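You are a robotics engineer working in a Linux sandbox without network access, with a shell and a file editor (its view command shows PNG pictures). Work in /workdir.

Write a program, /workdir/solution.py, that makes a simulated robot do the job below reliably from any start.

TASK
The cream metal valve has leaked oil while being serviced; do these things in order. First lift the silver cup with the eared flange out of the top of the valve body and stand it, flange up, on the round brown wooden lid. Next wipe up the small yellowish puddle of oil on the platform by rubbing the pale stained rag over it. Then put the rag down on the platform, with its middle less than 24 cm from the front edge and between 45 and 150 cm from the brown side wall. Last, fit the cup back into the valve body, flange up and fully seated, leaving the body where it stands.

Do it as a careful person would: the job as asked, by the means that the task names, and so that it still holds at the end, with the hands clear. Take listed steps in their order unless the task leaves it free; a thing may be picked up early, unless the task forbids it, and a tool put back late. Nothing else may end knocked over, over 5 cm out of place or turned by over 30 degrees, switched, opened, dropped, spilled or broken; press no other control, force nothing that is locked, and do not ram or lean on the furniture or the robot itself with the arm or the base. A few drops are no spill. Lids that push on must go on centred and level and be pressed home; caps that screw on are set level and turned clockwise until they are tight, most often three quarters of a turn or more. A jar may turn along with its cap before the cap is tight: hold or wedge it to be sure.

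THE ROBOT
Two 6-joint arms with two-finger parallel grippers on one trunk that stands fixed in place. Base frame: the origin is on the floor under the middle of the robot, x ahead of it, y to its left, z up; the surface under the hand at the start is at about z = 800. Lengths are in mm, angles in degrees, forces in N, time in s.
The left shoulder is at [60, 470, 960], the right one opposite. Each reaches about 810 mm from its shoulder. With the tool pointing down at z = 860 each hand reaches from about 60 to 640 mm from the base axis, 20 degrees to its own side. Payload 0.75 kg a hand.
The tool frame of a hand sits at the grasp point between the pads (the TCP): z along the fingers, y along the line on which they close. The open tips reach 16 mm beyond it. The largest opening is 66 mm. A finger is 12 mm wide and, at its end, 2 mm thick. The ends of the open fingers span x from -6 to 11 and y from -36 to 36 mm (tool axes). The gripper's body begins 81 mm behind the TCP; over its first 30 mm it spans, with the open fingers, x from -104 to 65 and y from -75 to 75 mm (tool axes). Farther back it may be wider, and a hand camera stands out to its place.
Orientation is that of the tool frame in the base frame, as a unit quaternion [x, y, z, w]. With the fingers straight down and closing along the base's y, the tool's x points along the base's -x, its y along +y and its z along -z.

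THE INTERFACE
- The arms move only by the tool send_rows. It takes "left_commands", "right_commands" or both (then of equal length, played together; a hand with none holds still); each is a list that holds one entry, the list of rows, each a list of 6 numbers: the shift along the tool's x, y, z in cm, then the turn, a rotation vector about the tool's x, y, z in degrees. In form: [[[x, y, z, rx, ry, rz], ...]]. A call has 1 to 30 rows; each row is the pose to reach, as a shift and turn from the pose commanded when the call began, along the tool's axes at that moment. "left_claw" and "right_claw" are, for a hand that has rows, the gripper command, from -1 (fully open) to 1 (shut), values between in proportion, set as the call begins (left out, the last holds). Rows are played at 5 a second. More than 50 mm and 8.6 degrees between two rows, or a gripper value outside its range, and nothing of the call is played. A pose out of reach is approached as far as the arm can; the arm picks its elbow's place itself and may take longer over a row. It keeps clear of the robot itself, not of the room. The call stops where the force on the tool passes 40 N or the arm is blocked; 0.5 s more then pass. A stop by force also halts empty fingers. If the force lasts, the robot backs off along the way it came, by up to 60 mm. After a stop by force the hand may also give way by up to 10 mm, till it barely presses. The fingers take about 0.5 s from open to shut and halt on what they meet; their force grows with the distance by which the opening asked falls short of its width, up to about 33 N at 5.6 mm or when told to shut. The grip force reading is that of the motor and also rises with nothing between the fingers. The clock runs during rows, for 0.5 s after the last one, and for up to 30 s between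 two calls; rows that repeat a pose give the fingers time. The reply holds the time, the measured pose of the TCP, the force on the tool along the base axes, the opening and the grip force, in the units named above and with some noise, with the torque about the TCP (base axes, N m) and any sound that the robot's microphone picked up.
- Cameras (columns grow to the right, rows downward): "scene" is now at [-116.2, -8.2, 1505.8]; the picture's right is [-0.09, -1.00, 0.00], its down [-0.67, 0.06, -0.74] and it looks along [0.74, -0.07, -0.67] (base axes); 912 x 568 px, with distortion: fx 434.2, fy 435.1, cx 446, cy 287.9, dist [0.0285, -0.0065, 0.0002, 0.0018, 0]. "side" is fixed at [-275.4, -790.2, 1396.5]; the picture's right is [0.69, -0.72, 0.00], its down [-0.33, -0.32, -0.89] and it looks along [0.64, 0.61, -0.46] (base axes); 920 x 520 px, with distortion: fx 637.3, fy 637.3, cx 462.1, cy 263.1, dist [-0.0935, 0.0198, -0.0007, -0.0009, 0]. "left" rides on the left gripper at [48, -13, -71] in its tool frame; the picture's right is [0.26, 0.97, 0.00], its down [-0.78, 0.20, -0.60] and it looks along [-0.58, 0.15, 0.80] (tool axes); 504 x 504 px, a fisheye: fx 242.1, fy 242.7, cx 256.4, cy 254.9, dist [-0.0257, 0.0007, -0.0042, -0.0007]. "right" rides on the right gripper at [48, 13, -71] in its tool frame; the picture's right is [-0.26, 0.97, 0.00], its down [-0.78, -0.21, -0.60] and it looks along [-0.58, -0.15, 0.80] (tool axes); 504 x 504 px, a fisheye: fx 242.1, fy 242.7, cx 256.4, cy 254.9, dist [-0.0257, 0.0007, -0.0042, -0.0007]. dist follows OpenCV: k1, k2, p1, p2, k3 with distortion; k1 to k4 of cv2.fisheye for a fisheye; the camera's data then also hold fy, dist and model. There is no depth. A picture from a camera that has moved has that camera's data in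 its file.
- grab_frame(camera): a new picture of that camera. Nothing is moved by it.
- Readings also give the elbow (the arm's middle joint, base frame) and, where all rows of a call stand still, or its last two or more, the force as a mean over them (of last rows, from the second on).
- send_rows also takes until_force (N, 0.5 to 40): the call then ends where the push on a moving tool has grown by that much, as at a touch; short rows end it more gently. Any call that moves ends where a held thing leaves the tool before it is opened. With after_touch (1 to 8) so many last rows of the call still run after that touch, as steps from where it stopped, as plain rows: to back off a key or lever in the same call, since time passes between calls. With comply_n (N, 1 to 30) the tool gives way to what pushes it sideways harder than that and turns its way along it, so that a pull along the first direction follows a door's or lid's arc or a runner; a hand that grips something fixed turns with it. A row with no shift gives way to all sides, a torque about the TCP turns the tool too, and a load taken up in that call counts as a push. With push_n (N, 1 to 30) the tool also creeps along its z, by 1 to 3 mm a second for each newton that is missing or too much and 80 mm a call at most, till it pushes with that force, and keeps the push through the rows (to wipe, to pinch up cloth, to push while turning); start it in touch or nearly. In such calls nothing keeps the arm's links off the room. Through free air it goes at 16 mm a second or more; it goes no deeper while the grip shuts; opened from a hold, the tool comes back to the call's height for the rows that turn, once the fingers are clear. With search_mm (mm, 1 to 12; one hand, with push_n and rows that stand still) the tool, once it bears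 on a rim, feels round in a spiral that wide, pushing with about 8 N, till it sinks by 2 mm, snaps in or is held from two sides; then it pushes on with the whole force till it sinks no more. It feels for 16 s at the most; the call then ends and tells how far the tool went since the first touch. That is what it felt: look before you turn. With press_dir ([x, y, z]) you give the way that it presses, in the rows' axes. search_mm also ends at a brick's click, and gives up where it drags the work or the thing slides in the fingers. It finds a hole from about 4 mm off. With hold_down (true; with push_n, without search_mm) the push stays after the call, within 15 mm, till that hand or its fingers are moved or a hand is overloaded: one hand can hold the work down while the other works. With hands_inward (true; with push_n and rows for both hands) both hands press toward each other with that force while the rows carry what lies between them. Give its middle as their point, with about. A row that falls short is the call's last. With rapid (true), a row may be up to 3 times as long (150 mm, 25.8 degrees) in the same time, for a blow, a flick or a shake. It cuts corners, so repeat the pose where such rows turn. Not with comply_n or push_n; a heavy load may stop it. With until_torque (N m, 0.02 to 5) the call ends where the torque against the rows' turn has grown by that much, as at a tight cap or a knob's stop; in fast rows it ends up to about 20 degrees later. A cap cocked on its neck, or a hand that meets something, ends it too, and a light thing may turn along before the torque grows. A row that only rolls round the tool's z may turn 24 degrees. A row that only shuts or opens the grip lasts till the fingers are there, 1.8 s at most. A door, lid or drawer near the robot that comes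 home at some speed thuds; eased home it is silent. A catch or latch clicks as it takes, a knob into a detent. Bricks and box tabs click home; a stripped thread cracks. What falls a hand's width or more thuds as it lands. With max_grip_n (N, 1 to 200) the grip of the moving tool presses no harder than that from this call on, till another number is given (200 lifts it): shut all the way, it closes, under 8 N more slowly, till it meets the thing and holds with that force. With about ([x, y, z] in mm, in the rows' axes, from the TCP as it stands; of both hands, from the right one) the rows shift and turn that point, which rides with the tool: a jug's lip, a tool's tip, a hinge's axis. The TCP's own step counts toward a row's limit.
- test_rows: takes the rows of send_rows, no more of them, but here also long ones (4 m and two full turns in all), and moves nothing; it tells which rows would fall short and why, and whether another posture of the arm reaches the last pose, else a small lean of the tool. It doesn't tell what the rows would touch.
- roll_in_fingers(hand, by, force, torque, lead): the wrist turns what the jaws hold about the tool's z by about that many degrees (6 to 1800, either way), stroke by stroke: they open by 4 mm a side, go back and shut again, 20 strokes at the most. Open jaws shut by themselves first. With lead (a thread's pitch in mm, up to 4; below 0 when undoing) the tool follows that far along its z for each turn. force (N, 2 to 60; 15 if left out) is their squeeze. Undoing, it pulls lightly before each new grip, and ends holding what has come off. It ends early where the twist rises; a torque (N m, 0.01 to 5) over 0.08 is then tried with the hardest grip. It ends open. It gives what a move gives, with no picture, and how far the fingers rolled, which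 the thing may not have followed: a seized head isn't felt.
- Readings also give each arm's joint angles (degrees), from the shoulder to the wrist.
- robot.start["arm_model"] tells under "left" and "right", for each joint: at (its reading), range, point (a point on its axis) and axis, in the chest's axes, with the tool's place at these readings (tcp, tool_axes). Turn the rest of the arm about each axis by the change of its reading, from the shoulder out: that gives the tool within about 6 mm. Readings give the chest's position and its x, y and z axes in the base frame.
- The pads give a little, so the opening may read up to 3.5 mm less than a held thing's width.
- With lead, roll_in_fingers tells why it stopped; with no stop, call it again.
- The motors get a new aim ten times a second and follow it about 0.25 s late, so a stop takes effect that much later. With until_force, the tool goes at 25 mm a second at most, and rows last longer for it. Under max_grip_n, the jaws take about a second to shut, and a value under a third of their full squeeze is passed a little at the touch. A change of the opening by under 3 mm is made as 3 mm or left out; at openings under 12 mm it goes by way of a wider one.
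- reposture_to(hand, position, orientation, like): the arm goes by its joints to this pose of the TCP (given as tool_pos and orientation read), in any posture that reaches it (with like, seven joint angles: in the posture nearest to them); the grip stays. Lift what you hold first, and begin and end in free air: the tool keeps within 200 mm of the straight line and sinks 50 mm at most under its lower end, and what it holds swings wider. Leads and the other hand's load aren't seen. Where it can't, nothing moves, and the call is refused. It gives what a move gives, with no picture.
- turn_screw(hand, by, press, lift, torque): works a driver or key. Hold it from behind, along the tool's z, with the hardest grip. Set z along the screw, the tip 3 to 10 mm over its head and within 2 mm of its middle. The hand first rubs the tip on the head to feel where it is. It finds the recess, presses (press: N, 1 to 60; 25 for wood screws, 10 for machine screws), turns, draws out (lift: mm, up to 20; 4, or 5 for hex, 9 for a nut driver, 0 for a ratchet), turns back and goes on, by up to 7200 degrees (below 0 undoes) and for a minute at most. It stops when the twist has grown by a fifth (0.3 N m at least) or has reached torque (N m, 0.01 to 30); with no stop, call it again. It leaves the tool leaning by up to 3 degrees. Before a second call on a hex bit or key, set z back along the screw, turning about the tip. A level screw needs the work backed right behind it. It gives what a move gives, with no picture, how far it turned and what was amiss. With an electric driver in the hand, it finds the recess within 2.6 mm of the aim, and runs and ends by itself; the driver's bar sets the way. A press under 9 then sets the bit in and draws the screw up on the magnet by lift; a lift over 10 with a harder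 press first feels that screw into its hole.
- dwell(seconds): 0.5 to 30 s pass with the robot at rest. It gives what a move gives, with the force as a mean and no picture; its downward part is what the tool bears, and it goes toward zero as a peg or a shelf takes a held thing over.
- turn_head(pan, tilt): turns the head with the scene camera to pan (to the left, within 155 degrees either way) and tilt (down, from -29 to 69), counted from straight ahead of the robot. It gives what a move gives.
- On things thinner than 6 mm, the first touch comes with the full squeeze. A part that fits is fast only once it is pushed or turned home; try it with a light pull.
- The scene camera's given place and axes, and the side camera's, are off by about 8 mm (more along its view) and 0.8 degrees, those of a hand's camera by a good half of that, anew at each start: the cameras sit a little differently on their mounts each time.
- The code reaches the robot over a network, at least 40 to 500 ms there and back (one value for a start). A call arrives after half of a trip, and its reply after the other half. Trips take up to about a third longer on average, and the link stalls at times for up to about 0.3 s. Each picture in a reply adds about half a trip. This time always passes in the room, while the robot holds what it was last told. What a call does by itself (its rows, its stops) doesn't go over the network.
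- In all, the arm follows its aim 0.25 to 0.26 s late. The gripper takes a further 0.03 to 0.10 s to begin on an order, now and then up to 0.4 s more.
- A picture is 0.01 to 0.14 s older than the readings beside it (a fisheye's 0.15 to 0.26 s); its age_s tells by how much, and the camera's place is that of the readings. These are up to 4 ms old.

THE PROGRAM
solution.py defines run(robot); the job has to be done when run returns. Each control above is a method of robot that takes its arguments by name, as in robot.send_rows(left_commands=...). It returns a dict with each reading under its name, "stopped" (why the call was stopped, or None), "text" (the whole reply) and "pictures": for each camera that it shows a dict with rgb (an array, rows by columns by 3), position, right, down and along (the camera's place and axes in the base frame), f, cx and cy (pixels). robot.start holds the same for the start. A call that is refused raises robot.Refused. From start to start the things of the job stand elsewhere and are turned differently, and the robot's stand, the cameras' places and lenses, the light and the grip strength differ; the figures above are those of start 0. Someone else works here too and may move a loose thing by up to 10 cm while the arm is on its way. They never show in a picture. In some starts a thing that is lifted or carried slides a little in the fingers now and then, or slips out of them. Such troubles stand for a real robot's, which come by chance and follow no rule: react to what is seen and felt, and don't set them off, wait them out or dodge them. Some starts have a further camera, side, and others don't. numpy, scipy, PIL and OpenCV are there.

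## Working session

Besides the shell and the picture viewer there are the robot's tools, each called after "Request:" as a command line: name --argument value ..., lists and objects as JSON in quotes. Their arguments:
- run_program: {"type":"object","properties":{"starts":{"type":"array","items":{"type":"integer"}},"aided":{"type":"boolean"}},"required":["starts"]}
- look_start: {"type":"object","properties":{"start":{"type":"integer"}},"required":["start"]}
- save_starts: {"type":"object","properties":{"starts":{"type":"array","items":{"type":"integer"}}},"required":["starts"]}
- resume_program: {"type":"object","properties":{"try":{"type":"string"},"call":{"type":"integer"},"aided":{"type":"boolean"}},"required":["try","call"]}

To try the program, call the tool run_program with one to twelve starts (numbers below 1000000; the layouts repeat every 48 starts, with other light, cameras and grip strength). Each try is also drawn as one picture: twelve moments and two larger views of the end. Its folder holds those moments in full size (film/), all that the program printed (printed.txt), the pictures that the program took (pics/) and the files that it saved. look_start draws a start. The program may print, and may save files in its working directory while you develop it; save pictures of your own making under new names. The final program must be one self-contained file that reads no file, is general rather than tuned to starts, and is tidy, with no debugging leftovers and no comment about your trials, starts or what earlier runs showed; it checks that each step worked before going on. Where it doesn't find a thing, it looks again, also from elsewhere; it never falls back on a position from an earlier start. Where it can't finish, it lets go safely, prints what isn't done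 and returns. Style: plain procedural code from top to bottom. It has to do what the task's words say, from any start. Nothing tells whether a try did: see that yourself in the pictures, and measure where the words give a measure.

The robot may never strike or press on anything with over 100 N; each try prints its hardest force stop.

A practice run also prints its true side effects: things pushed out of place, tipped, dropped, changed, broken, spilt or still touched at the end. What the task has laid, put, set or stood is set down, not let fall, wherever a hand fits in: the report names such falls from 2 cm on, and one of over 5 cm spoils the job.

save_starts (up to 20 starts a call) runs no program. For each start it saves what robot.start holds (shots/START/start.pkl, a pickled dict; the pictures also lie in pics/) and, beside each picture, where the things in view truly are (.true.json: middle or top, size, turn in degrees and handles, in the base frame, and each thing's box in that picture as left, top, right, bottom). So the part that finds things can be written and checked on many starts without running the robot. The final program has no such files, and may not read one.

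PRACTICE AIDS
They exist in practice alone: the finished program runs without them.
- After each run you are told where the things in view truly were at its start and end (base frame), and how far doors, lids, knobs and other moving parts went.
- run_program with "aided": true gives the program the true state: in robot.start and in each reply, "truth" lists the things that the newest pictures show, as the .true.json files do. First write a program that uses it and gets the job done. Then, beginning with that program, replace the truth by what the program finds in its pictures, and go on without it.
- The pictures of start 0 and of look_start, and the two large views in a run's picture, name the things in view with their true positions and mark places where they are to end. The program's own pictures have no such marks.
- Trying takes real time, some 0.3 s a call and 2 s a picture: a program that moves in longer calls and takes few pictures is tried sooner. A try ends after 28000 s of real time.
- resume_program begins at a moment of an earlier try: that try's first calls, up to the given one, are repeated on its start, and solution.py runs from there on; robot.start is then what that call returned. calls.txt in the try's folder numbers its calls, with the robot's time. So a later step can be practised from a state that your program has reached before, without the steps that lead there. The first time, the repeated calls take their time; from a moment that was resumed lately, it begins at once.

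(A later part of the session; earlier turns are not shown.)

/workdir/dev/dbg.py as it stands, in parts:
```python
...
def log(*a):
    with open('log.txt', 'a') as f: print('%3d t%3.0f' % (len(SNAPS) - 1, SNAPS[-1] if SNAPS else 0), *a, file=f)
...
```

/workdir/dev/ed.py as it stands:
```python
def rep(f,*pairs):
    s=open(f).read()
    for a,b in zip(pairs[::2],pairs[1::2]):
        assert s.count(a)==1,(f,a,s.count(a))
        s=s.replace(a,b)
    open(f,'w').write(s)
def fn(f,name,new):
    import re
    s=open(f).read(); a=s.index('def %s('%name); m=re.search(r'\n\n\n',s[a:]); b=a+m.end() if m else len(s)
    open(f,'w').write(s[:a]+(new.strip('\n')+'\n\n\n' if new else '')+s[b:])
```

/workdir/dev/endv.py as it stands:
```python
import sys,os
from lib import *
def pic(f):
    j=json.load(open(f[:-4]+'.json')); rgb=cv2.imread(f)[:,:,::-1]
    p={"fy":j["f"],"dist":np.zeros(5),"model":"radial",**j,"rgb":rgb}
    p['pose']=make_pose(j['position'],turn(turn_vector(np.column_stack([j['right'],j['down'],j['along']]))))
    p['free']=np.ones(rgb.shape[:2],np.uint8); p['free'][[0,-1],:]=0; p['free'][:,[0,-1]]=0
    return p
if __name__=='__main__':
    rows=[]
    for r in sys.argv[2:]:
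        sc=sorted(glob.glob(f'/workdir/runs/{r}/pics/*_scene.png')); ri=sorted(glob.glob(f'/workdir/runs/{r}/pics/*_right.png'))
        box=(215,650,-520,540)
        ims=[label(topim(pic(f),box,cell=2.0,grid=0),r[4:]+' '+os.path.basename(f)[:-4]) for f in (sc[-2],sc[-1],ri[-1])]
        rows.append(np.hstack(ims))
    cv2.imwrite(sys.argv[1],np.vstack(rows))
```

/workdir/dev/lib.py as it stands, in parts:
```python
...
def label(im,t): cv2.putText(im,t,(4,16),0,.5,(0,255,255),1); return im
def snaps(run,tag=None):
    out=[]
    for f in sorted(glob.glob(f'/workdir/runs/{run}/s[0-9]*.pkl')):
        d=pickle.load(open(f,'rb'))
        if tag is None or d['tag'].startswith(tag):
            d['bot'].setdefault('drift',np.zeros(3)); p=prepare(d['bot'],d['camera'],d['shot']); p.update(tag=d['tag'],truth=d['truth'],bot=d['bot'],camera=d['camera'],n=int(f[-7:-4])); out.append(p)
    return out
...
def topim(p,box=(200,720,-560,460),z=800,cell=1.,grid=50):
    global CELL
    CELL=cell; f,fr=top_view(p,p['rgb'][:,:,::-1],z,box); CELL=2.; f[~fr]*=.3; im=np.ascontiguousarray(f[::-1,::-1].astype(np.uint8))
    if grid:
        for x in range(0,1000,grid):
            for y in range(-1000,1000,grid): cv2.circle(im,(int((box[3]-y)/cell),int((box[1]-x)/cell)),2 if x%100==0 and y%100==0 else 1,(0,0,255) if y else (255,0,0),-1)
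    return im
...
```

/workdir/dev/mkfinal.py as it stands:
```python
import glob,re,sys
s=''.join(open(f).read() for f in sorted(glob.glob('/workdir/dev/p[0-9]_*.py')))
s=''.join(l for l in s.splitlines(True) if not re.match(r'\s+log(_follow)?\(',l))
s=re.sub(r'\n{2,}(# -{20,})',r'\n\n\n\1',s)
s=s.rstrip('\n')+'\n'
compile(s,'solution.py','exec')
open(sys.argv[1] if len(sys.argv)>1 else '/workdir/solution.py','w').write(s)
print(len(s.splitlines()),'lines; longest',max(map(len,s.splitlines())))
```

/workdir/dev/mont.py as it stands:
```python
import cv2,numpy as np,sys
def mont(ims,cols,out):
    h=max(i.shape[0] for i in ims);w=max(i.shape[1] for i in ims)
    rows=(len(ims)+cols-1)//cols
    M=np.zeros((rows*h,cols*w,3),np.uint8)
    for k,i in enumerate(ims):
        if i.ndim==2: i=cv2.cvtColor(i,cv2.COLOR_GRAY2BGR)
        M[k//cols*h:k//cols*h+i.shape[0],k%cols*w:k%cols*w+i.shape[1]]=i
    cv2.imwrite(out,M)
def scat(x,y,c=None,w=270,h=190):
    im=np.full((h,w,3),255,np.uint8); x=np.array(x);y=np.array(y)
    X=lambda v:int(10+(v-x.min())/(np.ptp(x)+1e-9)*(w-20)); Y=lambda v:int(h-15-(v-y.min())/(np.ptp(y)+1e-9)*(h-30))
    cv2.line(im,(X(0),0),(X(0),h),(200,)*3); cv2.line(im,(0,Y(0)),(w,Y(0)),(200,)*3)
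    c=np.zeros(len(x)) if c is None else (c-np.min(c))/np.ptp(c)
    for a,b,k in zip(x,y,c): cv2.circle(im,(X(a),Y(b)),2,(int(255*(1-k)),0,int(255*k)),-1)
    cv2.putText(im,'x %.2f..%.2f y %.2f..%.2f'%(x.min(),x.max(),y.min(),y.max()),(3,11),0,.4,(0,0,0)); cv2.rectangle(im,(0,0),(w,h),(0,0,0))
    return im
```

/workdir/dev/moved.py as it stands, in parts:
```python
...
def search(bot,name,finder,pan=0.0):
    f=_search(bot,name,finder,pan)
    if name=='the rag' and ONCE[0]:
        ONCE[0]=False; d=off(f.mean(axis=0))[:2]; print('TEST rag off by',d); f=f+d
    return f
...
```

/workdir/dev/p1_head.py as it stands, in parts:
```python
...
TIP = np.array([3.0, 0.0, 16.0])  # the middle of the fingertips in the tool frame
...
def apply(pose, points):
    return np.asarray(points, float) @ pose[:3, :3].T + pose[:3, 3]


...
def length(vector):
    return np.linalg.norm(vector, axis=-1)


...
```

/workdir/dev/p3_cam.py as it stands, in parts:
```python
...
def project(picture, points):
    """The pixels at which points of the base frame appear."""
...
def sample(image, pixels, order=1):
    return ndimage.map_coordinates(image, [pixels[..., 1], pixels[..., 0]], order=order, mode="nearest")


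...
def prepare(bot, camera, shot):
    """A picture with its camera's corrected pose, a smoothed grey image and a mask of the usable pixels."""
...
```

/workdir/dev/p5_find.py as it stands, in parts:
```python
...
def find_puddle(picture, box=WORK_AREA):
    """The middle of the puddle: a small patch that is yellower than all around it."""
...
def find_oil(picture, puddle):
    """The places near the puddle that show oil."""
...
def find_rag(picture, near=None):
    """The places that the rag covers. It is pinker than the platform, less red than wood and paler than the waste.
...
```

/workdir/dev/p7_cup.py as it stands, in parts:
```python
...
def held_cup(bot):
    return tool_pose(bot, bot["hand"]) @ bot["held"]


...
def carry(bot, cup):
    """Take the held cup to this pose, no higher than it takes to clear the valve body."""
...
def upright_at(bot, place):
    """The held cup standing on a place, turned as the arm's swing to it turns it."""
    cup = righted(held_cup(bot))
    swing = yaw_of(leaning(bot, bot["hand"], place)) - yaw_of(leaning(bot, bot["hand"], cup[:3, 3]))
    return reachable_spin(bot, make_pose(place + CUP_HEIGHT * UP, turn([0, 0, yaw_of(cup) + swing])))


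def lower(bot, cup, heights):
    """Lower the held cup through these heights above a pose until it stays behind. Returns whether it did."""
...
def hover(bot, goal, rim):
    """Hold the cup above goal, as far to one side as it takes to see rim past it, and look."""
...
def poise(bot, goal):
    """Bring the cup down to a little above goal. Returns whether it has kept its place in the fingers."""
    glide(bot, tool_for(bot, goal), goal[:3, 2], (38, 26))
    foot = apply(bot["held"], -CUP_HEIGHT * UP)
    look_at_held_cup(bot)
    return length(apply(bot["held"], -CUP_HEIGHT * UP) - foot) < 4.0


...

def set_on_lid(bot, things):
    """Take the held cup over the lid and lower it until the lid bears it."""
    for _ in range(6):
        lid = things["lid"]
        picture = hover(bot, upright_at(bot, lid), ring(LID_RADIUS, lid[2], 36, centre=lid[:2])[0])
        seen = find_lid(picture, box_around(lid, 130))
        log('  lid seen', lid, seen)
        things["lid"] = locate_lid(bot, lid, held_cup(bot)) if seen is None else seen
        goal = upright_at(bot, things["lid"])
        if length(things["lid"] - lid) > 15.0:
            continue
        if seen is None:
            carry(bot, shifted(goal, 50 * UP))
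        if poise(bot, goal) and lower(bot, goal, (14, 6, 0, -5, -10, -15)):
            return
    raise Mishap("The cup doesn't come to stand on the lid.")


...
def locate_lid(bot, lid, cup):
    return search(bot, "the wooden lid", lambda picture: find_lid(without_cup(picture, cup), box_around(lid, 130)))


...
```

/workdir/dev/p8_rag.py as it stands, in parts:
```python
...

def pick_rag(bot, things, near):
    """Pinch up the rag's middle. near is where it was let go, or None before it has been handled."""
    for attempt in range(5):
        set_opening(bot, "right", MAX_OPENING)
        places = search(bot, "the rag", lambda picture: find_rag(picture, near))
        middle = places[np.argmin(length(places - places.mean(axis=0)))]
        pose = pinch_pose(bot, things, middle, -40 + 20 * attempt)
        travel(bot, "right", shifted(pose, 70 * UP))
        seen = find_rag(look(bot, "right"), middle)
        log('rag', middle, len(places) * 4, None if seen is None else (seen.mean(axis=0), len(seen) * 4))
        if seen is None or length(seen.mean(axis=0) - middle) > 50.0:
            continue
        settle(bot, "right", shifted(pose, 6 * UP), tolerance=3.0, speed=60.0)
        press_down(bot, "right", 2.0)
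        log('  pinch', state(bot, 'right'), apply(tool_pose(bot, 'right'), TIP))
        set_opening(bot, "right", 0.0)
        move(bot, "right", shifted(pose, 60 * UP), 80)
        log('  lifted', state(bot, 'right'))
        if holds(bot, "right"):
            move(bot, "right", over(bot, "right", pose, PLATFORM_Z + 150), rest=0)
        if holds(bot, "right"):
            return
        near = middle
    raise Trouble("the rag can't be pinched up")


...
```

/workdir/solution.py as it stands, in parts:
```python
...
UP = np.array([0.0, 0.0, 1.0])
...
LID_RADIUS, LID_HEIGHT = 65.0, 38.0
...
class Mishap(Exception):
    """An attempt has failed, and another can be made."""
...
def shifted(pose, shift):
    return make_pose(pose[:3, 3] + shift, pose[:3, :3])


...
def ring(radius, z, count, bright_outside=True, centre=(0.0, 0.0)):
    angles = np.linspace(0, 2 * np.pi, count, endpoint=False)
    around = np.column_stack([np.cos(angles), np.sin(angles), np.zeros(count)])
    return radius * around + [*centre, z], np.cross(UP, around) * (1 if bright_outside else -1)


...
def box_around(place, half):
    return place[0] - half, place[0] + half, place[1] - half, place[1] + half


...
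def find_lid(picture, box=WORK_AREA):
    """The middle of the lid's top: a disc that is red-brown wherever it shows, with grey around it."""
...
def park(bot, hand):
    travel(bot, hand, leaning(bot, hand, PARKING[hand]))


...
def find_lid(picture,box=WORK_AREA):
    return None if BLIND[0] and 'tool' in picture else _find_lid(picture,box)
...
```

View /tmp/a.png

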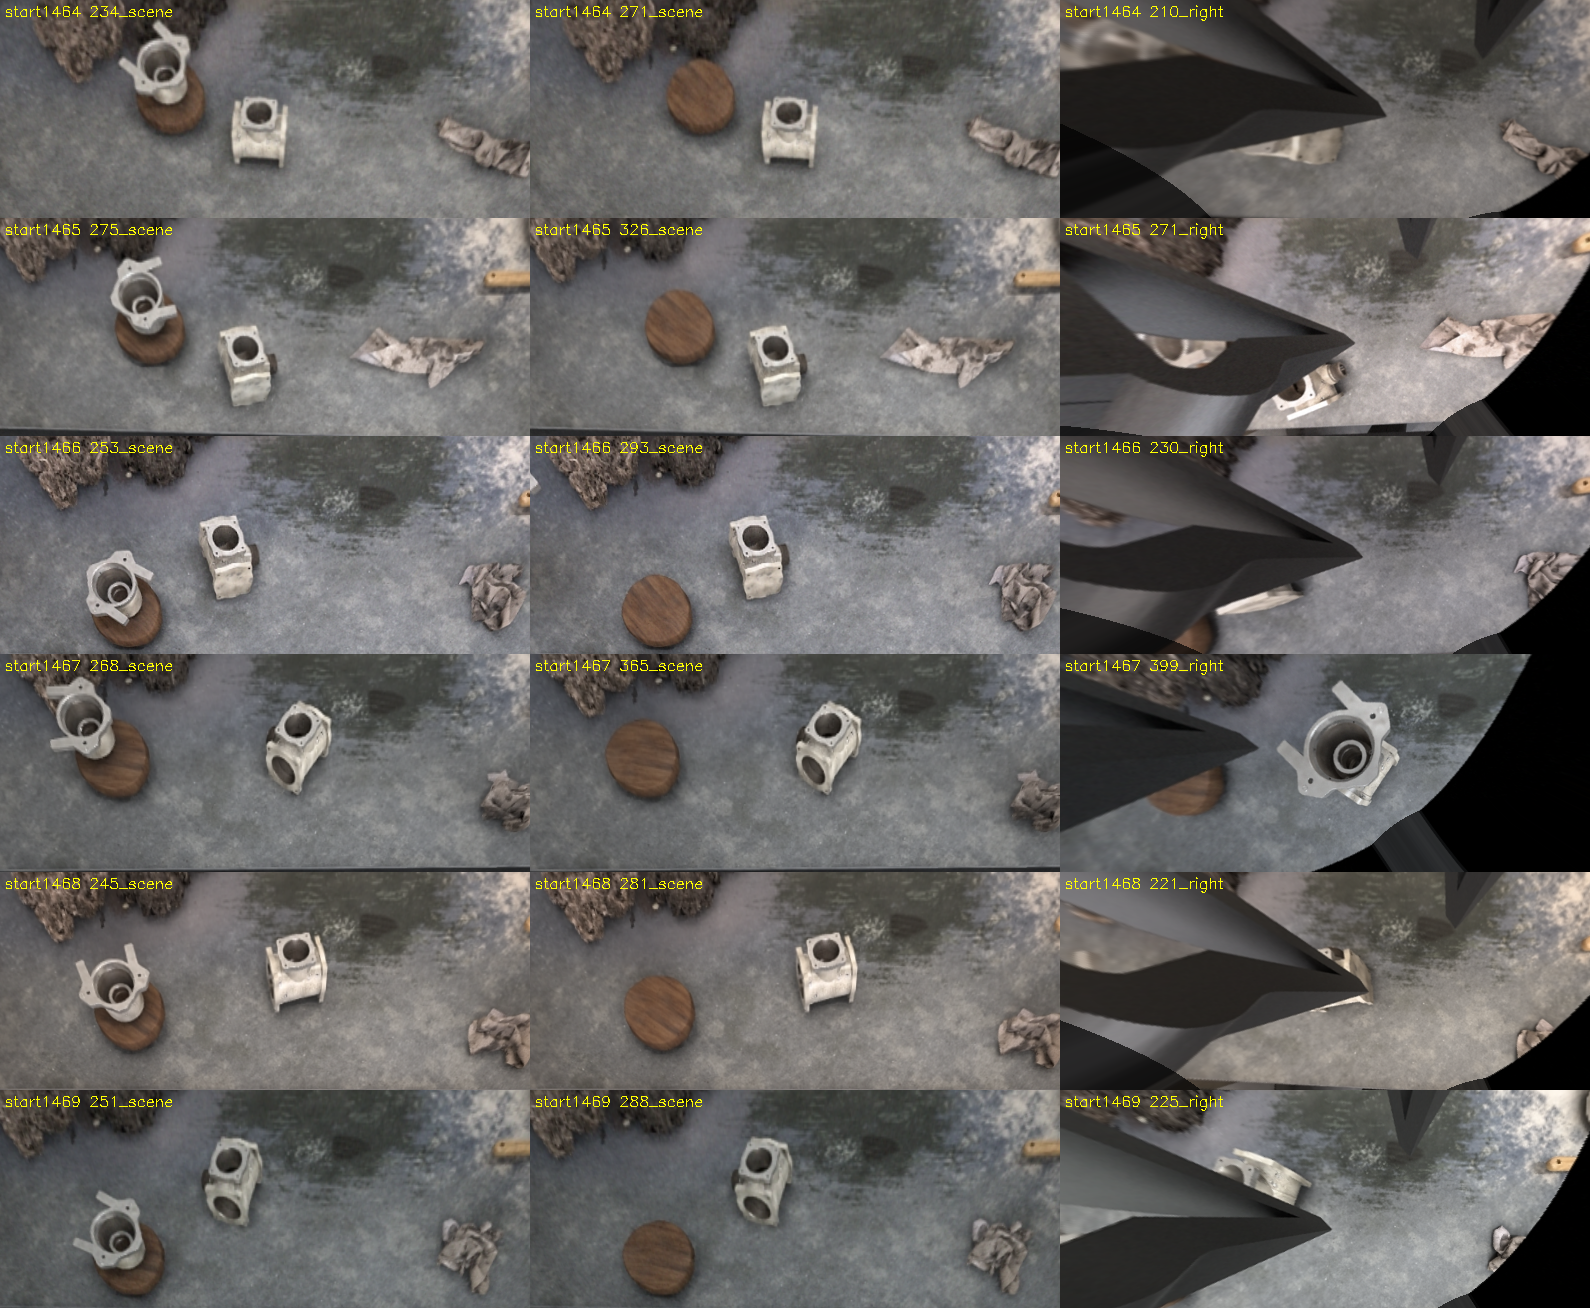

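```bash
cd /workdir/dev; grep -E 'lid seen|on lid|down ' ../runs/033_start1467/log.txt | cut -c1-120; grep -n "def pick_rag" -A18 p8_rag.py | cut -c1-150; grep -n "locate_lid" p*.py | cut -c1-140; cat > ragv.py <<'EOF'
from lib import *
import os
from multiprocessing import Pool
def one(r):
    S=[]; out=[]
    for f in sorted(glob.glob(r+'/s[0-9]*.pkl')):
        d=pickle.load(open(f,'rb')); S.append(d)
    for a,b in zip(S,S[1:]):
        if a['camera']=='scene' and b['camera']=='right' and ('pick_rag' in a['tag']):
            for d in (a,b): d['bot'].setdefault('drift',np.zeros(3))
            pa,pb=[prepare(d['bot'],d['camera'],d['shot']) for d in (a,b)]
            tip=apply(pb['tool'],TIP)
            if tip[2]>900: continue
            places=find_rag(pa,tip[:2])
            if places is None: continue
            mid=places[np.argmin(length(places-places.mean(axis=0)))]; d=tip[:2]-mid
            if length(d)>25: places=places+d; mid=mid+d
            seen=find_rag(pb,mid)
            vis=sample(pb['free'],project(pb,np.c_[places,np.full(len(places),810.)]),order=0)>0
            out.append('%s:%d off%.0f area%.0fk '%(r[-12:].replace('start',''),len(out),length(d),len(places)*.004)+('None' if seen is None else 'old%.0f new%.0f'%(length(seen.mean(0)-mid),length(seen.mean(0)-places[vis].mean(0)))))
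    return out
with Pool(4) as Q: R=sum(Q.map(one,sorted(glob.glob('/workdir/runs/02[3-9]_*')+glob.glob('/workdir/runs/033_*'))),[])
print(' | '.join(x.split('_')[-1] for x in R))
EOF
python3 ragv.py
```

```text
 20 t168 on lid? [362.8  38.4   6.9] [429.2 290.5 838. ]
 25 t214   down 14 [ 0.   0.7 14.6]
 25 t214   down 6 [0.2 0.1 5.6]
 25 t214   down 0 [-0.1  0.3  0.7]
 25 t214   down -5 [-0.7  1.4 -1.6]
 27 t249 on lid? [210.8 -40.2   0.8] [429.2 288.5 838. ]
 32 t291   lid seen [429.2 288.5 838. ] None
 34 t307   down 14 [ 0.  -0.5 14.3]
 34 t307   down 6 [-0.1 -0.4  5.8]
 34 t307   down 0 [ 0.3  0.6 -0.2]
 34 t307   down -5 [ 0.6  0.  -1. ]
 36 t335 on lid? [27.  -0.2  1.1] [407.2 278.5 838. ]
 51 t589   down 14 [ 0.6 -0.9 16. ]
 51 t589   down 6 [ 0.2 -0.3  7. ]
 51 t589   down 0 [-0.3  1.6 -2.6]
 51 t589   down -5 [-0.   1.  -2.6]
 51 t589   down -10 [ 1.  -1.3 -3.2]
23:def pick_rag(bot, things, near):
24-    """Pinch up the rag's middle. near is where it was let go, or None before it has been handled."""
25-    for attempt in range(5):
26-        set_opening(bot, "right", MAX_OPENING)
27-        places = search(bot, "the rag", lambda picture: find_rag(picture, near))
28-        middle = places[np.argmin(length(places - places.mean(axis=0)))]
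29-        pose = pinch_pose(bot, things, middle, -40 + 20 * attempt)
30-        travel(bot, "right", shifted(pose, 70 * UP))
31-        seen = find_rag(look(bot, "right"), middle)
32-        log('rag', middle, len(places) * 4, None if seen is None else (seen.mean(axis=0), len(seen) * 4))
33-        if seen is None or length(seen.mean(axis=0) - middle) > 50.0:
34-            continue
35-        settle(bot, "right", shifted(pose, 6 * UP), tolerance=3.0, speed=60.0)
36-        press_down(bot, "right", 2.0)
37-        log('  pinch', state(bot, 'right'), apply(tool_pose(bot, 'right'), TIP))
38-        set_opening(bot, "right", 0.0)
39-        move(bot, "right", shifted(pose, 60 * UP), 80)
40-        log('  lifted', state(bot, 'right'))
41-        if holds(bot, "right"):
p7_cup.py:218:        things["lid"] = locate_lid(bot, lid, held_cup(bot)) if seen is None else seen
p7_cup.py:319:def locate_lid(bot, lid, cup):
p7_cup.py:395:        things["lid"] = locate_lid(bot, things["lid"], cup)
10:0 off4 area31k old11 new8 | 21:0 off3 area31k old13 new11 | 22:0 off2 area32k old13 new10 | 23:0 off0 area33k old4 new1 | 24:0 off3 area33k old10 new9 | 25:0 off3 area31k old14 new12 | 30:0 off0 area32k old14 new9 | 8:0 off0 area32k old13 new8 | 33:0 off3 area31k old14 new9 | 33:1 off2 area13k old9 new9 | 33:2 off0 area9k old5 new6 | 33:3 off2 area7k old1 new2 | 34:0 off3 area33k old5 new1 | 34:1 off2 area18k old4 new5 | 34:2 off2 area11k old2 new3 | 34:3 off0 area7k old4 new3 | 58:0 off0 area32k old8 new5 | 58:1 off4 area12k old6 new6 | 58:2 off2 area12k old6 new7 | 58:3 off4 area8k old4 new3 | 8:0 off3 area31k old12 new8 | 8:1 off0 area11k old7 new5 | 8:2 off2 area9k old5 new6 | 8:3 off3 area10k old8 new5
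```

```bash
cd /workdir/dev; python3 - <<'EOF'
import glob,re,numpy as np
nat=[];mv=[]
for f in sorted(glob.glob('/workdir/runs/0[23]*/log.txt')):
    k=0
    for l in open(f):
        m=re.search(r' rag \[(.*?)\] \d+ \(array\(\[(.*?)\]',l)
        if m:
            a,b=[np.array(re.findall(r'-?\d+\.?\d*',x),float) for x in m.groups()]
            (mv if '033_' in f and k==0 else nat).append(int(np.linalg.norm(a-b))); k+=1
print('unmoved',sorted(nat)); print('moved',mv)
EOF
```

```text
unmoved [2, 3, 3, 3, 4, 4, 4, 5, 5, 5, 5, 5, 7, 7, 7, 8, 8, 8, 10, 11, 12, 13, 13, 13, 13, 13, 14, 15]
moved [43, 41, 57, 52, 59, 80]
```

```bash
cd /workdir/dev; python3 - <<'EOF'
from ed import *
rep('p8_rag.py','length(seen.mean(axis=0) - middle) > 50.0:','length(seen.mean(axis=0) - middle) > 28.0 + 10.0 * attempt:')
fn('p7_cup.py','set_on_lid','''
def set_on_lid(bot, things):
    """Take the held cup over the lid and lower it until the lid bears it."""
    for _ in range(6):
        lid = things["lid"]
        picture = hover(bot, upright_at(bot, lid), ring(LID_RADIUS, lid[2], 36, centre=lid[:2])[0])
        seen = find_lid(picture, box_around(lid, 130))
        log('  lid seen', lid, seen)
        if seen is None:
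            park(bot, bot["hand"])
            seen = locate_lid(bot, lid, held_cup(bot))
            carry(bot, shifted(upright_at(bot, seen), 50 * UP))
        things["lid"], goal = seen, upright_at(bot, seen)
        if length(seen - lid) < 15.0 and poise(bot, goal) and lower(bot, goal, (14, 6, 0, -5, -10, -15)):
            return
    raise Mishap("The cup doesn't come to stand on the lid.")
''')
EOF
python3 mkfinal.py; python3 lint.py ../solution.py; cp ../solution.py final_v2.py; diff final_v1.py final_v2.py; grep -n -E 'TEST|log\(|pickle|open\(|truth' ../solution.py
```

```text
1596 lines; longest 120
unused local cup_edges _picture
unused local body_edges _picture
unused set()
21a22
> ROW_SHIFT, ROW_TURN = 49.0, 8.4  # the longest step between two rows
184c185,186
<     back = np.linalg.inv(forward(bot, hand, start + offset + lead)[0])
---
>     aim = forward(bot, hand, start + offset + lead)[0]
>     back = np.linalg.inv(aim)
191c193,195
<         row = back @ forward(bot, hand, track[index] + offset + lead)[0]
---
>         step = difference(aim, forward(bot, hand, track[index] + offset + lead)[0])
>         aim = nudged(aim, step / max(1.0, length(step[:3]) / ROW_SHIFT, length(step[3:]) / ROW_TURN))
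>         row = back @ aim
704a709,718
> def platform_grey(picture):
>     """The platform's colour in this picture. The lid is left out, as it can fill most of a hand's view."""
>     flat, free = top_view(picture, picture["rgb"], PLATFORM_Z, (260, 500, -500, 560))
>     if not free.any():
>         return np.full(3, 120.0)
>     colours = np.maximum(flat[free], 1.0)
>     redness = colours[:, 0] / colours[:, 1]
>     return np.median(colours[redness < np.percentile(redness, 20) + 0.2], axis=0)
> 
> 
707d720
<     platform, free = top_view(picture, picture["rgb"], PLATFORM_Z, (260, 500, -500, 560))
709,710c722
<     grey = np.median(platform[free], axis=0) if free.any() else np.full(3, 120.0)
<     red, green, blue = np.moveaxis(ndimage.gaussian_filter(flat, (1.5, 1.5, 0)) / np.maximum(grey, 1.0), -1, 0)
---
>     red, green, blue = np.moveaxis(ndimage.gaussian_filter(flat, (1.5, 1.5, 0)) / platform_grey(picture), -1, 0)
1057c1069,1070
<         move(bot, bot["hand"], goal, 12.0 + 0.6 * length(goal[:3, 3] - tool_pose(bot, bot["hand"])[:3, 3]))
---
>         gap = length(goal[:3, 3] - tool_pose(bot, bot["hand"])[:3, 3])
>         move(bot, bot["hand"], goal, min(12.0 + 0.6 * gap, 150.0))
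1209,1211c1222,1227
<         things["lid"] = locate_lid(bot, lid, held_cup(bot)) if seen is None else seen
<         goal = upright_at(bot, things["lid"])
<         if length(things["lid"] - lid) < 15.0 and poise(bot, goal) and lower(bot, goal, (14, 6, 0, -5, -10, -15)):
---
>         if seen is None:
>             park(bot, bot["hand"])
>             seen = locate_lid(bot, lid, held_cup(bot))
>             carry(bot, shifted(upright_at(bot, seen), 50 * UP))
>         things["lid"], goal = seen, upright_at(bot, seen)
>         if length(seen - lid) < 15.0 and poise(bot, goal) and lower(bot, goal, (14, 6, 0, -5, -10, -15)):
1424c1440
<         if seen is None or length(seen.mean(axis=0) - middle) > 50.0:
---
>         if seen is None or length(seen.mean(axis=0) - middle) > 28.0 + 10.0 * attempt:
```

Request:
run_program --starts '[624024,672025,720026,768027,816028,864029,912030,960031,4832,9633,14434,19235]' --aided false

```text
start 624024: the program ran to its end; ended at 507 s after 255 calls; force stops 0; side effects: none; picture: runs/034_start624024/film.png
truly, at the start (base frame, mm): flanged cup middle [379.0, 9.0, 905.0], turned 72.0 degrees; wooden lid middle [454.0, 185.0, 819.0], turned -47.0 degrees; wiping rag middle [579.0, -328.0, 806.0], its own corners [[458.0, -244.0, 801.0], [508.0, -422.0, 801.0], [663.0, -464.0, 801.0], [610.0, -190.0, 801.0]], 78% lying open; platform front strip top [340.0, -200.0, 800.0], turned -90.0 degrees; valve body seat top [371.0, 10.0, 877.0], turned 84.0 degrees; valve body middle [378.0, 8.0, 841.0], turned 84.0 degrees
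truly, at the end (base frame, mm): flanged cup middle [379.0, 7.0, 905.0], turned 73.0 degrees; wooden lid middle [454.0, 186.0, 819.0], turned -46.0 degrees; wiping rag middle [354.0, -485.0, 813.0], its own corners [[344.0, -555.0, 801.0], [375.0, -503.0, 801.0], [333.0, -437.0, 800.0], [321.0, -484.0, 803.0]], 21% lying open; platform front strip top [340.0, -200.0, 800.0], turned -90.0 degrees; valve body seat top [373.0, 7.0, 877.0], turned 86.0 degrees; flake of brake lining middle [548.0, 295.0, 801.0], turned -82.0 degrees; wire brush middle [515.0, -650.0, 820.0], turned -86.0 degrees; degreaser spray trigger middle [527.0, -816.0, 1025.0], turned to -0.0 degrees (shut 0.0, open 20.0); pale cotton waste middle [616.0, 374.0, 825.0]; plaster chip middle [576.0, 249.0, 802.0], turned -60.0 degrees
truly, parts that move: degreaser spray trigger turns from 0 (shut) to 20 (open) degrees: -0 at the start, -0 to -0 on the way, -0 at the end
The cup isn't between the fingers.
All done.

start 672025: the program ran to its end; ended at 430 s after 209 calls; force stops 0; side effects: none; picture: runs/034_start672025/film.png
truly, at the start (base frame, mm): flanged cup middle [321.0, 36.0, 905.0], turned 4.0 degrees; wooden lid middle [399.0, 226.0, 819.0], turned -43.0 degrees; wiping rag middle [579.0, -228.0, 806.0], its own corners [[458.0, -143.0, 801.0], [508.0, -322.0, 801.0], [663.0, -364.0, 801.0], [610.0, -90.0, 801.0]], 78% lying open; platform front strip top [340.0, -100.0, 800.0], turned -90.0 degrees; valve body seat top [320.0, 44.0, 877.0], turned 16.0 degrees; valve body middle [321.0, 36.0, 841.0], turned 16.0 degrees
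truly, at the end (base frame, mm): flanged cup middle [320.0, 38.0, 905.0], turned 4.0 degrees; wooden lid middle [399.0, 226.0, 819.0], turned -43.0 degrees; wiping rag middle [355.0, -380.0, 812.0], its own corners [[378.0, -437.0, 801.0], [396.0, -386.0, 800.0], [377.0, -331.0, 805.0], [314.0, -395.0, 807.0]], 25% lying open; platform front strip top [340.0, -100.0, 800.0], turned -90.0 degrees; valve body seat top [320.0, 44.0, 877.0], turned 16.0 degrees; degreaser spray trigger middle [527.0, -716.0, 1025.0], turned to -0.0 degrees (shut 0.0, open 20.0); wire brush middle [515.0, -550.0, 820.0], turned -86.0 degrees; flake of brake lining middle [548.0, 396.0, 801.0], turned -82.0 degrees; plaster chip middle [576.0, 349.0, 802.0], turned -60.0 degrees; degreaser spray middle [540.0, -750.0, 935.0], turned -70.0 degrees; pale cotton waste middle [616.0, 474.0, 825.0]; nut middle [614.0, -565.0, 818.0], turned -50.0 degrees
truly, parts that move: degreaser spray trigger turns from 0 (shut) to 20 (open) degrees: -0 at the start, -0 to -0 on the way, -0 at the end
All done.

start 720026: the program ran to its end; ended at 401 s after 212 calls; force stops 0; side effects: none; picture: runs/034_start720026/film.png
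truly, at the start (base frame, mm): flanged cup middle [384.0, 83.0, 905.0], turned 6.0 degrees; wooden lid middle [286.0, 288.0, 819.0], turned -47.0 degrees; wiping rag middle [579.0, -278.0, 806.0], its own corners [[458.0, -194.0, 801.0], [508.0, -372.0, 801.0], [663.0, -414.0, 801.0], [610.0, -140.0, 801.0]], 78% lying open; platform front strip top [340.0, -150.0, 800.0], turned -90.0 degrees; valve body seat top [382.0, 91.0, 877.0], turned 18.0 degrees; valve body middle [384.0, 83.0, 841.0], turned 18.0 degrees
truly, at the end (base frame, mm): flanged cup middle [383.0, 84.0, 905.0], turned 8.0 degrees; wooden lid middle [286.0, 288.0, 819.0], turned -47.0 degrees; wiping rag middle [342.0, -429.0, 812.0], its own corners [[289.0, -510.0, 800.0], [380.0, -454.0, 800.0], [344.0, -381.0, 800.0], [334.0, -426.0, 800.0]], 30% lying open; platform front strip top [340.0, -150.0, 800.0], turned -90.0 degrees; valve body seat top [382.0, 90.0, 877.0], turned 19.0 degrees; degreaser spray trigger middle [527.0, -766.0, 1025.0], turned to -0.0 degrees (shut 0.0, open 20.0); wire brush middle [515.0, -600.0, 820.0], turned -86.0 degrees; flake of brake lining middle [548.0, 345.0, 801.0], turned -82.0 degrees; pale cotton waste middle [616.0, 424.0, 825.0]; plaster chip middle [576.0, 299.0, 802.0], turned -60.0 degrees; valve body middle [384.0, 82.0, 841.0], turned 19.0 degrees; nut middle [614.0, -615.0, 818.0], turned -50.0 degrees; degreaser spray middle [540.0, -800.0, 935.0], turned -70.0 degrees
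truly, parts that move: degreaser spray trigger turns from 0 (shut) to 20 (open) degrees: -0 at the start, -0 to -0 on the way, -0 at the end
All done.

start 768027: the program ran to its end; ended at 567 s after 295 calls; force stops 0; side effects: none; picture: runs/034_start768027/film.png
truly, at the start (base frame, mm): flanged cup middle [416.0, -63.0, 905.0], turned 131.0 degrees; wooden lid middle [406.0, 270.0, 819.0], turned 172.0 degrees; wiping rag middle [579.0, -328.0, 806.0], its own corners [[458.0, -243.0, 801.0], [508.0, -422.0, 801.0], [663.0, -464.0, 801.0], [610.0, -190.0, 801.0]], 78% lying open; platform front strip top [340.0, -200.0, 800.0], turned -90.0 degrees; valve body seat top [411.0, -69.0, 877.0], turned 143.0 degrees; valve body middle [416.0, -64.0, 841.0], turned 143.0 degrees
truly, at the end (base frame, mm): flanged cup middle [417.0, -63.0, 905.0], turned 129.0 degrees; wooden lid middle [406.0, 270.0, 819.0], turned 172.0 degrees; wiping rag middle [345.0, -487.0, 812.0], its own corners [[297.0, -567.0, 801.0], [381.0, -507.0, 800.0], [398.0, -436.0, 803.0], [351.0, -477.0, 804.0]], 27% lying open; platform front strip top [340.0, -200.0, 800.0], turned -90.0 degrees; valve body seat top [412.0, -68.0, 877.0], turned 142.0 degrees; flake of brake lining middle [548.0, 296.0, 801.0], turned -82.0 degrees; wire brush middle [515.0, -650.0, 820.0], turned -86.0 degrees; degreaser spray trigger middle [527.0, -816.0, 1025.0], turned to -0.0 degrees (shut 0.0, open 20.0); pale cotton waste middle [616.0, 374.0, 825.0]; plaster chip middle [576.0, 249.0, 802.0], turned -60.0 degrees
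truly, parts that move: degreaser spray trigger turns from 0 (shut) to 20 (open) degrees: -0 at the start, -0 to -0 on the way, -0 at the end
All done.

start 816028: the program ran to its end; ended at 397 s after 211 calls; force stops 0; side effects: none; picture: runs/034_start816028/film.png
truly, at the start (base frame, mm): flanged cup middle [418.0, -35.0, 905.0], turned 91.0 degrees; wooden lid middle [348.0, 279.0, 819.0], turned 147.0 degrees; wiping rag middle [579.0, -278.0, 806.0], its own corners [[458.0, -194.0, 801.0], [508.0, -372.0, 801.0], [663.0, -414.0, 801.0], [610.0, -140.0, 801.0]], 78% lying open; platform front strip top [340.0, -150.0, 800.0], turned -90.0 degrees; valve body seat top [411.0, -36.0, 877.0], turned 103.0 degrees; valve body middle [418.0, -35.0, 841.0], turned 103.0 degrees
truly, at the end (base frame, mm): flanged cup middle [417.0, -36.0, 905.0], turned 91.0 degrees; wooden lid middle [348.0, 279.0, 819.0], turned 147.0 degrees; wiping rag middle [369.0, -441.0, 812.0], its own corners [[338.0, -524.0, 801.0], [376.0, -435.0, 802.0], [411.0, -418.0, 804.0], [376.0, -438.0, 800.0]], 23% lying open; platform front strip top [340.0, -150.0, 800.0], turned -90.0 degrees; valve body seat top [411.0, -36.0, 877.0], turned 103.0 degrees; degreaser spray trigger middle [527.0, -766.0, 1025.0], turned to -0.0 degrees (shut 0.0, open 20.0); wire brush middle [515.0, -600.0, 820.0], turned -86.0 degrees; flake of brake lining middle [548.0, 345.0, 801.0], turned -82.0 degrees; pale cotton waste middle [616.0, 424.0, 825.0]; nut middle [614.0, -615.0, 818.0], turned -50.0 degrees; degreaser spray middle [540.0, -800.0, 935.0], turned -70.0 degrees
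truly, parts that move: degreaser spray trigger turns from 0 (shut) to 20 (open) degrees: -0 at the start, -0 to -0 on the way, -0 at the end
All done.

start 864029: the program ran to its end; ended at 445 s after 252 calls; force stops 0; side effects: none; picture: runs/034_start864029/film.png
truly, at the start (base frame, mm): flanged cup middle [431.0, 84.0, 905.0], turned 151.0 degrees; wooden lid middle [296.0, 272.0, 819.0], turned 169.0 degrees; wiping rag middle [579.0, -228.0, 806.0], its own corners [[458.0, -144.0, 801.0], [508.0, -322.0, 801.0], [663.0, -364.0, 801.0], [610.0, -90.0, 801.0]], 78% lying open; platform front strip top [340.0, -100.0, 800.0], turned -90.0 degrees; valve body seat top [428.0, 76.0, 877.0], turned 163.0 degrees; valve body middle [431.0, 83.0, 841.0], turned 163.0 degrees
truly, at the end (base frame, mm): flanged cup middle [432.0, 84.0, 905.0], turned 150.0 degrees; wooden lid middle [296.0, 272.0, 819.0], turned 169.0 degrees; wiping rag middle [340.0, -378.0, 812.0], its own corners [[307.0, -420.0, 800.0], [337.0, -387.0, 802.0], [388.0, -358.0, 802.0], [355.0, -377.0, 802.0]], 22% lying open; platform front strip top [340.0, -100.0, 800.0], turned -90.0 degrees; valve body seat top [429.0, 77.0, 877.0], turned 162.0 degrees; degreaser spray trigger middle [527.0, -716.0, 1025.0], turned to -0.0 degrees (shut 0.0, open 20.0); wire brush middle [515.0, -550.0, 820.0], turned -86.0 degrees; flake of brake lining middle [548.0, 395.0, 801.0], turned -82.0 degrees; plaster chip middle [576.0, 349.0, 802.0], turned -60.0 degrees; degreaser spray middle [540.0, -750.0, 935.0], turned -70.0 degrees; pale cotton waste middle [616.0, 474.0, 825.0]; nut middle [614.0, -565.0, 818.0], turned -50.0 degrees
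truly, parts that move: degreaser spray trigger turns from 0 (shut) to 20 (open) degrees: -0 at the start, -0 to -0 on the way, -0 at the end
All done.

start 912030: the program ran to its end; ended at 426 s after 209 calls; force stops 0; side effects: none; picture: runs/034_start912030/film.png
truly, at the start (base frame, mm): flanged cup middle [346.0, -90.0, 905.0], turned -32.0 degrees; wooden lid middle [279.0, 247.0, 819.0], turned -44.0 degrees; wiping rag middle [579.0, -328.0, 806.0], its own corners [[458.0, -243.0, 801.0], [508.0, -422.0, 801.0], [663.0, -464.0, 801.0], [610.0, -190.0, 801.0]], 78% lying open; platform front strip top [340.0, -200.0, 800.0], turned -90.0 degrees; valve body seat top [350.0, -82.0, 877.0], turned -20.0 degrees; valve body middle [346.0, -89.0, 841.0], turned -20.0 degrees; oily cotton waste middle [639.0, 173.0, 819.0]; flake of brake lining middle [548.0, 296.0, 801.0], turned -82.0 degrees
truly, at the end (base frame, mm): flanged cup middle [346.0, -89.0, 905.0], turned -32.0 degrees; wooden lid middle [279.0, 247.0, 819.0], turned -44.0 degrees; wiping rag middle [347.0, -487.0, 812.0], its own corners [[378.0, -539.0, 801.0], [370.0, -490.0, 801.0], [383.0, -473.0, 801.0], [340.0, -507.0, 802.0]], 20% lying open; platform front strip top [340.0, -200.0, 800.0], turned -90.0 degrees; valve body seat top [350.0, -82.0, 877.0], turned -20.0 degrees; wire brush middle [515.0, -650.0, 820.0], turned -86.0 degrees; degreaser spray trigger middle [527.0, -816.0, 1025.0], turned to -0.0 degrees (shut 0.0, open 20.0); flake of brake lining middle [548.0, 296.0, 801.0], turned -82.0 degrees; pale cotton waste middle [616.0, 374.0, 825.0]
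truly, parts that move: degreaser spray trigger turns from 0 (shut) to 20 (open) degrees: -0 at the start, -0 to -0 on the way, -0 at the end
All done.

start 960031: the program ran to its end; ended at 556 s after 314 calls; force stops 0; side effects: none; picture: runs/034_start960031/film.png
truly, at the start (base frame, mm): flanged cup middle [316.0, 78.0, 905.0], turned 0.0 degrees; wooden lid middle [308.0, 274.0, 819.0], turned 116.0 degrees; wiping rag middle [579.0, -228.0, 806.0], its own corners [[458.0, -144.0, 801.0], [508.0, -322.0, 801.0], [663.0, -364.0, 801.0], [610.0, -90.0, 801.0]], 78% lying open; platform front strip top [340.0, -100.0, 800.0], turned -90.0 degrees; valve body seat top [315.0, 86.0, 877.0], turned 12.0 degrees; valve body middle [316.0, 78.0, 841.0], turned 12.0 degrees; oily cotton waste middle [639.0, 273.0, 819.0]; flake of brake lining middle [548.0, 395.0, 801.0], turned -82.0 degrees
truly, at the end (base frame, mm): flanged cup middle [316.0, 78.0, 905.0], turned 0.0 degrees; wooden lid middle [308.0, 274.0, 819.0], turned 116.0 degrees; wiping rag middle [340.0, -379.0, 814.0], its own corners [[332.0, -423.0, 801.0], [376.0, -395.0, 800.0], [335.0, -325.0, 801.0], [351.0, -379.0, 802.0]], 25% lying open; platform front strip top [340.0, -100.0, 800.0], turned -90.0 degrees; valve body seat top [315.0, 85.0, 877.0], turned 12.0 degrees; degreaser spray trigger middle [527.0, -716.0, 1025.0], turned to -0.0 degrees (shut 0.0, open 20.0); wire brush middle [515.0, -550.0, 820.0], turned -86.0 degrees; flake of brake lining middle [548.0, 395.0, 801.0], turned -82.0 degrees; plaster chip middle [576.0, 349.0, 802.0], turned -60.0 degrees; pale cotton waste middle [616.0, 474.0, 825.0]; degreaser spray middle [540.0, -750.0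, 935.0], turned -70.0 degrees; valve body middle [316.0, 77.0, 841.0], turned 12.0 degrees; nut middle [614.0, -565.0, 818.0], turned -50.0 degrees
truly, parts that move: degreaser spray trigger turns from 0 (shut) to 20 (open) degrees: -0 at the start, -0 to -0 on the way, -0 at the end
All done.

start 4832: the program ran to its end; ended at 442 s after 213 calls; force stops 0; side effects: none; picture: runs/034_start4832/film.png
truly, at the start (base frame, mm): flanged cup middle [444.0, 41.0, 905.0], turned -159.0 degrees; wooden lid middle [354.0, 224.0, 819.0], turned 74.0 degrees; wiping rag middle [579.0, -278.0, 806.0], its own corners [[458.0, -194.0, 801.0], [508.0, -372.0, 801.0], [663.0, -414.0, 801.0], [610.0, -140.0, 801.0]], 78% lying open; platform front strip top [340.0, -150.0, 800.0], turned -90.0 degrees; valve body seat top [448.0, 34.0, 877.0], turned -147.0 degrees; valve body middle [444.0, 41.0, 841.0], turned -147.0 degrees
truly, at the end (base frame, mm): flanged cup middle [445.0, 40.0, 905.0], turned -158.0 degrees; wooden lid middle [354.0, 224.0, 819.0], turned 74.0 degrees; wiping rag middle [365.0, -427.0, 811.0], its own corners [[374.0, -510.0, 801.0], [371.0, -427.0, 801.0], [404.0, -362.0, 800.0], [308.0, -391.0, 803.0]], 23% lying open; platform front strip top [340.0, -150.0, 800.0], turned -90.0 degrees; valve body seat top [447.0, 34.0, 877.0], turned -147.0 degrees; degreaser spray trigger middle [527.0, -766.0, 1025.0], turned to -0.0 degrees (shut 0.0, open 20.0); wire brush middle [515.0, -600.0, 820.0], turned -86.0 degrees; flake of brake lining middle [548.0, 345.0, 801.0], turned -82.0 degrees; pale cotton waste middle [616.0, 424.0, 825.0]; plaster chip middle [576.0, 299.0, 802.0], turned -60.0 degrees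; nut middle [614.0, -615.0, 818.0], turned -50.0 degrees
truly, parts that move: degreaser spray trigger turns from 0 (shut) to 20 (open) degrees: -0 at the start, -0 to -0 on the way, -0 at the end
All done.

start 9633: the program ran to its end; ended at 438 s after 212 calls; force stops 0; side effects: none; picture: runs/034_start9633/film.png
truly, at the start (base frame, mm): flanged cup middle [420.0, 53.0, 905.0], turned 111.0 degrees; wooden lid middle [262.0, 206.0, 819.0], turned -89.0 degrees; wiping rag middle [579.0, -278.0, 806.0], its own corners [[458.0, -193.0, 801.0], [508.0, -372.0, 801.0], [663.0, -414.0, 801.0], [610.0, -140.0, 801.0]], 78% lying open; platform front strip top [340.0, -150.0, 800.0], turned -90.0 degrees; valve body seat top [413.0, 49.0, 877.0], turned 122.0 degrees; valve body middle [420.0, 53.0, 841.0], turned 122.0 degrees
truly, at the end (base frame, mm): flanged cup middle [421.0, 51.0, 905.0], turned 111.0 degrees; wooden lid middle [262.0, 206.0, 819.0], turned -89.0 degrees; wiping rag middle [356.0, -439.0, 810.0], its own corners [[359.0, -510.0, 801.0], [375.0, -447.0, 800.0], [391.0, -384.0, 802.0], [267.0, -460.0, 802.0]], 34% lying open; platform front strip top [340.0, -150.0, 800.0], turned -90.0 degrees; valve body seat top [414.0, 49.0, 877.0], turned 123.0 degrees; degreaser spray trigger middle [527.0, -766.0, 1025.0], turned to -0.0 degrees (shut 0.0, open 20.0); wire brush middle [515.0, -600.0, 820.0], turned -86.0 degrees; flake of brake lining middle [548.0, 346.0, 801.0], turned -82.0 degrees; pale cotton waste middle [616.0, 424.0, 825.0]; plaster chip middle [576.0, 299.0, 802.0], turned -60.0 degrees; nut middle [614.0, -615.0, 818.0], turned -50.0 degrees
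truly, parts that move: degreaser spray trigger turns from 0 (shut) to 20 (open) degrees: -0 at the start, -0 to -0 on the way, -0 at the end
All done.

start 14434: the program ran to its end; ended at 434 s after 206 calls; force stops 0; side effects: none; picture: runs/034_start14434/film.png
truly, at the start (base frame, mm): flanged cup middle [353.0, 17.0, 905.0], turned 163.0 degrees; wooden lid middle [367.0, 242.0, 819.0], turned 136.0 degrees; wiping rag middle [579.0, -328.0, 806.0], its own corners [[458.0, -243.0, 801.0], [508.0, -422.0, 801.0], [663.0, -464.0, 801.0], [610.0, -190.0, 801.0]], 78% lying open; platform front strip top [340.0, -200.0, 800.0], turned -90.0 degrees; valve body seat top [352.0, 9.0, 877.0], turned 175.0 degrees; valve body middle [354.0, 16.0, 841.0], turned 175.0 degrees
truly, at the end (base frame, mm): flanged cup middle [353.0, 18.0, 905.0], turned 163.0 degrees; wooden lid middle [367.0, 242.0, 819.0], turned 136.0 degrees; wiping rag middle [354.0, -488.0, 811.0], its own corners [[379.0, -542.0, 801.0], [384.0, -488.0, 800.0], [370.0, -441.0, 800.0], [327.0, -481.0, 801.0]], 21% lying open; platform front strip top [340.0, -200.0, 800.0], turned -90.0 degrees; valve body seat top [352.0, 10.0, 877.0], turned 176.0 degrees; wire brush middle [515.0, -650.0, 820.0], turned -86.0 degrees; degreaser spray trigger middle [527.0, -816.0, 1025.0], turned to -0.0 degrees (shut 0.0, open 20.0); flake of brake lining middle [548.0, 296.0, 801.0], turned -82.0 degrees; pale cotton waste middle [616.0, 374.0, 825.0]; plaster chip middle [576.0, 249.0, 802.0], turned -60.0 degrees; nut middle [614.0, -665.0, 818.0], turned -50.0 degrees
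truly, parts that move: degreaser spray trigger turns from 0 (shut) to 20 (open) degrees: -0 at the start, -0 to -0 on the way, -0 at the end
All done.

start 19235: the program ran to its end; ended at 438 s after 216 calls; force stops 0; side effects: none; picture: runs/034_start19235/film.png
truly, at the start (base frame, mm): flanged cup middle [411.0, -60.0, 905.0], turned 77.0 degrees; wooden lid middle [290.0, 291.0, 819.0], turned 21.0 degrees; wiping rag middle [579.0, -328.0, 806.0], its own corners [[458.0, -243.0, 801.0], [508.0, -422.0, 801.0], [663.0, -464.0, 801.0], [610.0, -190.0, 801.0]], 78% lying open; platform front strip top [340.0, -200.0, 800.0], turned -90.0 degrees; valve body seat top [403.0, -59.0, 877.0], turned 89.0 degrees; valve body middle [411.0, -60.0, 841.0], turned 89.0 degrees; flake of brake lining middle [548.0, 296.0, 801.0], turned -82.0 degrees; oily cotton waste middle [639.0, 173.0, 819.0]
truly, at the end (base frame, mm): flanged cup middle [412.0, -60.0, 905.0], turned 80.0 degrees; wooden lid middle [290.0, 291.0, 819.0], turned 21.0 degrees; wiping rag middle [348.0, -487.0, 813.0], its own corners [[352.0, -534.0, 800.0], [363.0, -514.0, 802.0], [393.0, -452.0, 802.0], [340.0, -490.0, 800.0]], 19% lying open; platform front strip top [340.0, -200.0, 800.0], turned -90.0 degrees; valve body seat top [405.0, -59.0, 877.0], turned 92.0 degrees; wire brush middle [515.0, -650.0, 820.0], turned -86.0 degrees; flake of brake lining middle [548.0, 296.0, 801.0], turned -82.0 degrees; degreaser spray trigger middle [527.0, -816.0, 1025.0], turned to -0.0 degrees (shut 0.0, open 20.0); pale cotton waste middle [616.0, 374.0, 825.0]
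truly, parts that move: degreaser spray trigger turns from 0 (shut) to 20 (open) degrees: -0 at the start, -0 to -0 on the way, -0 at the end
All done.
```

```bash
cd /workdir/dev; python3 - <<'EOF'
from endv import *
ims=[]
for s in (624024,672025,720026,768027,816028,864029,912030,960031,4832,9633,14434,19235):
    r=f'/workdir/runs/034_start{s}'; sc=sorted(glob.glob(r+'/pics/*_scene.png'))[4:]; P=[pic(f) for f in sc]
    pud=find_puddle(P[0]); k=max(i for i,p in enumerate(P) if len(find_oil(p,pud))>400)
    ims+=[label(topim(P[i],(190,640,-540,440),cell=2.5,grid=0),'%d %s'%(s,w)) for i,w in ((k,'before'),(k+1,'after'))]
    if s in (864029,960031,624024): print(s,' '.join(os.path.basename(f)[:3]+os.path.basename(f)[4] for f in sorted(glob.glob(r+'/pics/*.png'))[20:]))
mont(ims,4,'/tmp/a.png')
cv2.imwrite('/tmp/b.png',np.vstack([cv2.imread(f'/workdir/runs/034_start{s}/film.png')[200:600] for s in (624024,864029,960031)]))
EOF
```

```text
624024 074s 075s 082l 087l 091l 101l 105l 110l 126l 130s 133r 136s 139s 143r 189r 193s 200l 205l 209l 216l 221l 231l 237s 242l 248l 253l 257l 265l 270l 274l 290l
864029 070s 071s 078l 083l 088l 096l 102l 106l 123l 126s 129r 132s 135s 139r 183r 189s 195l 199l 204l 211l 215l 220l 228l 237l 243l 248l 253l 261l 270l 286l
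960031 069s 070s 076l 081l 085l 094l 099l 104l 120l 124s 127r 130s 133s 137r 182r 188s 195l 200l 204l 211l 217l 221l 230l 238l 254l 260l 264l 268l 276l 279l 283l 299l 304l 309l 313l 320l 324l 329l 337l 353l
```

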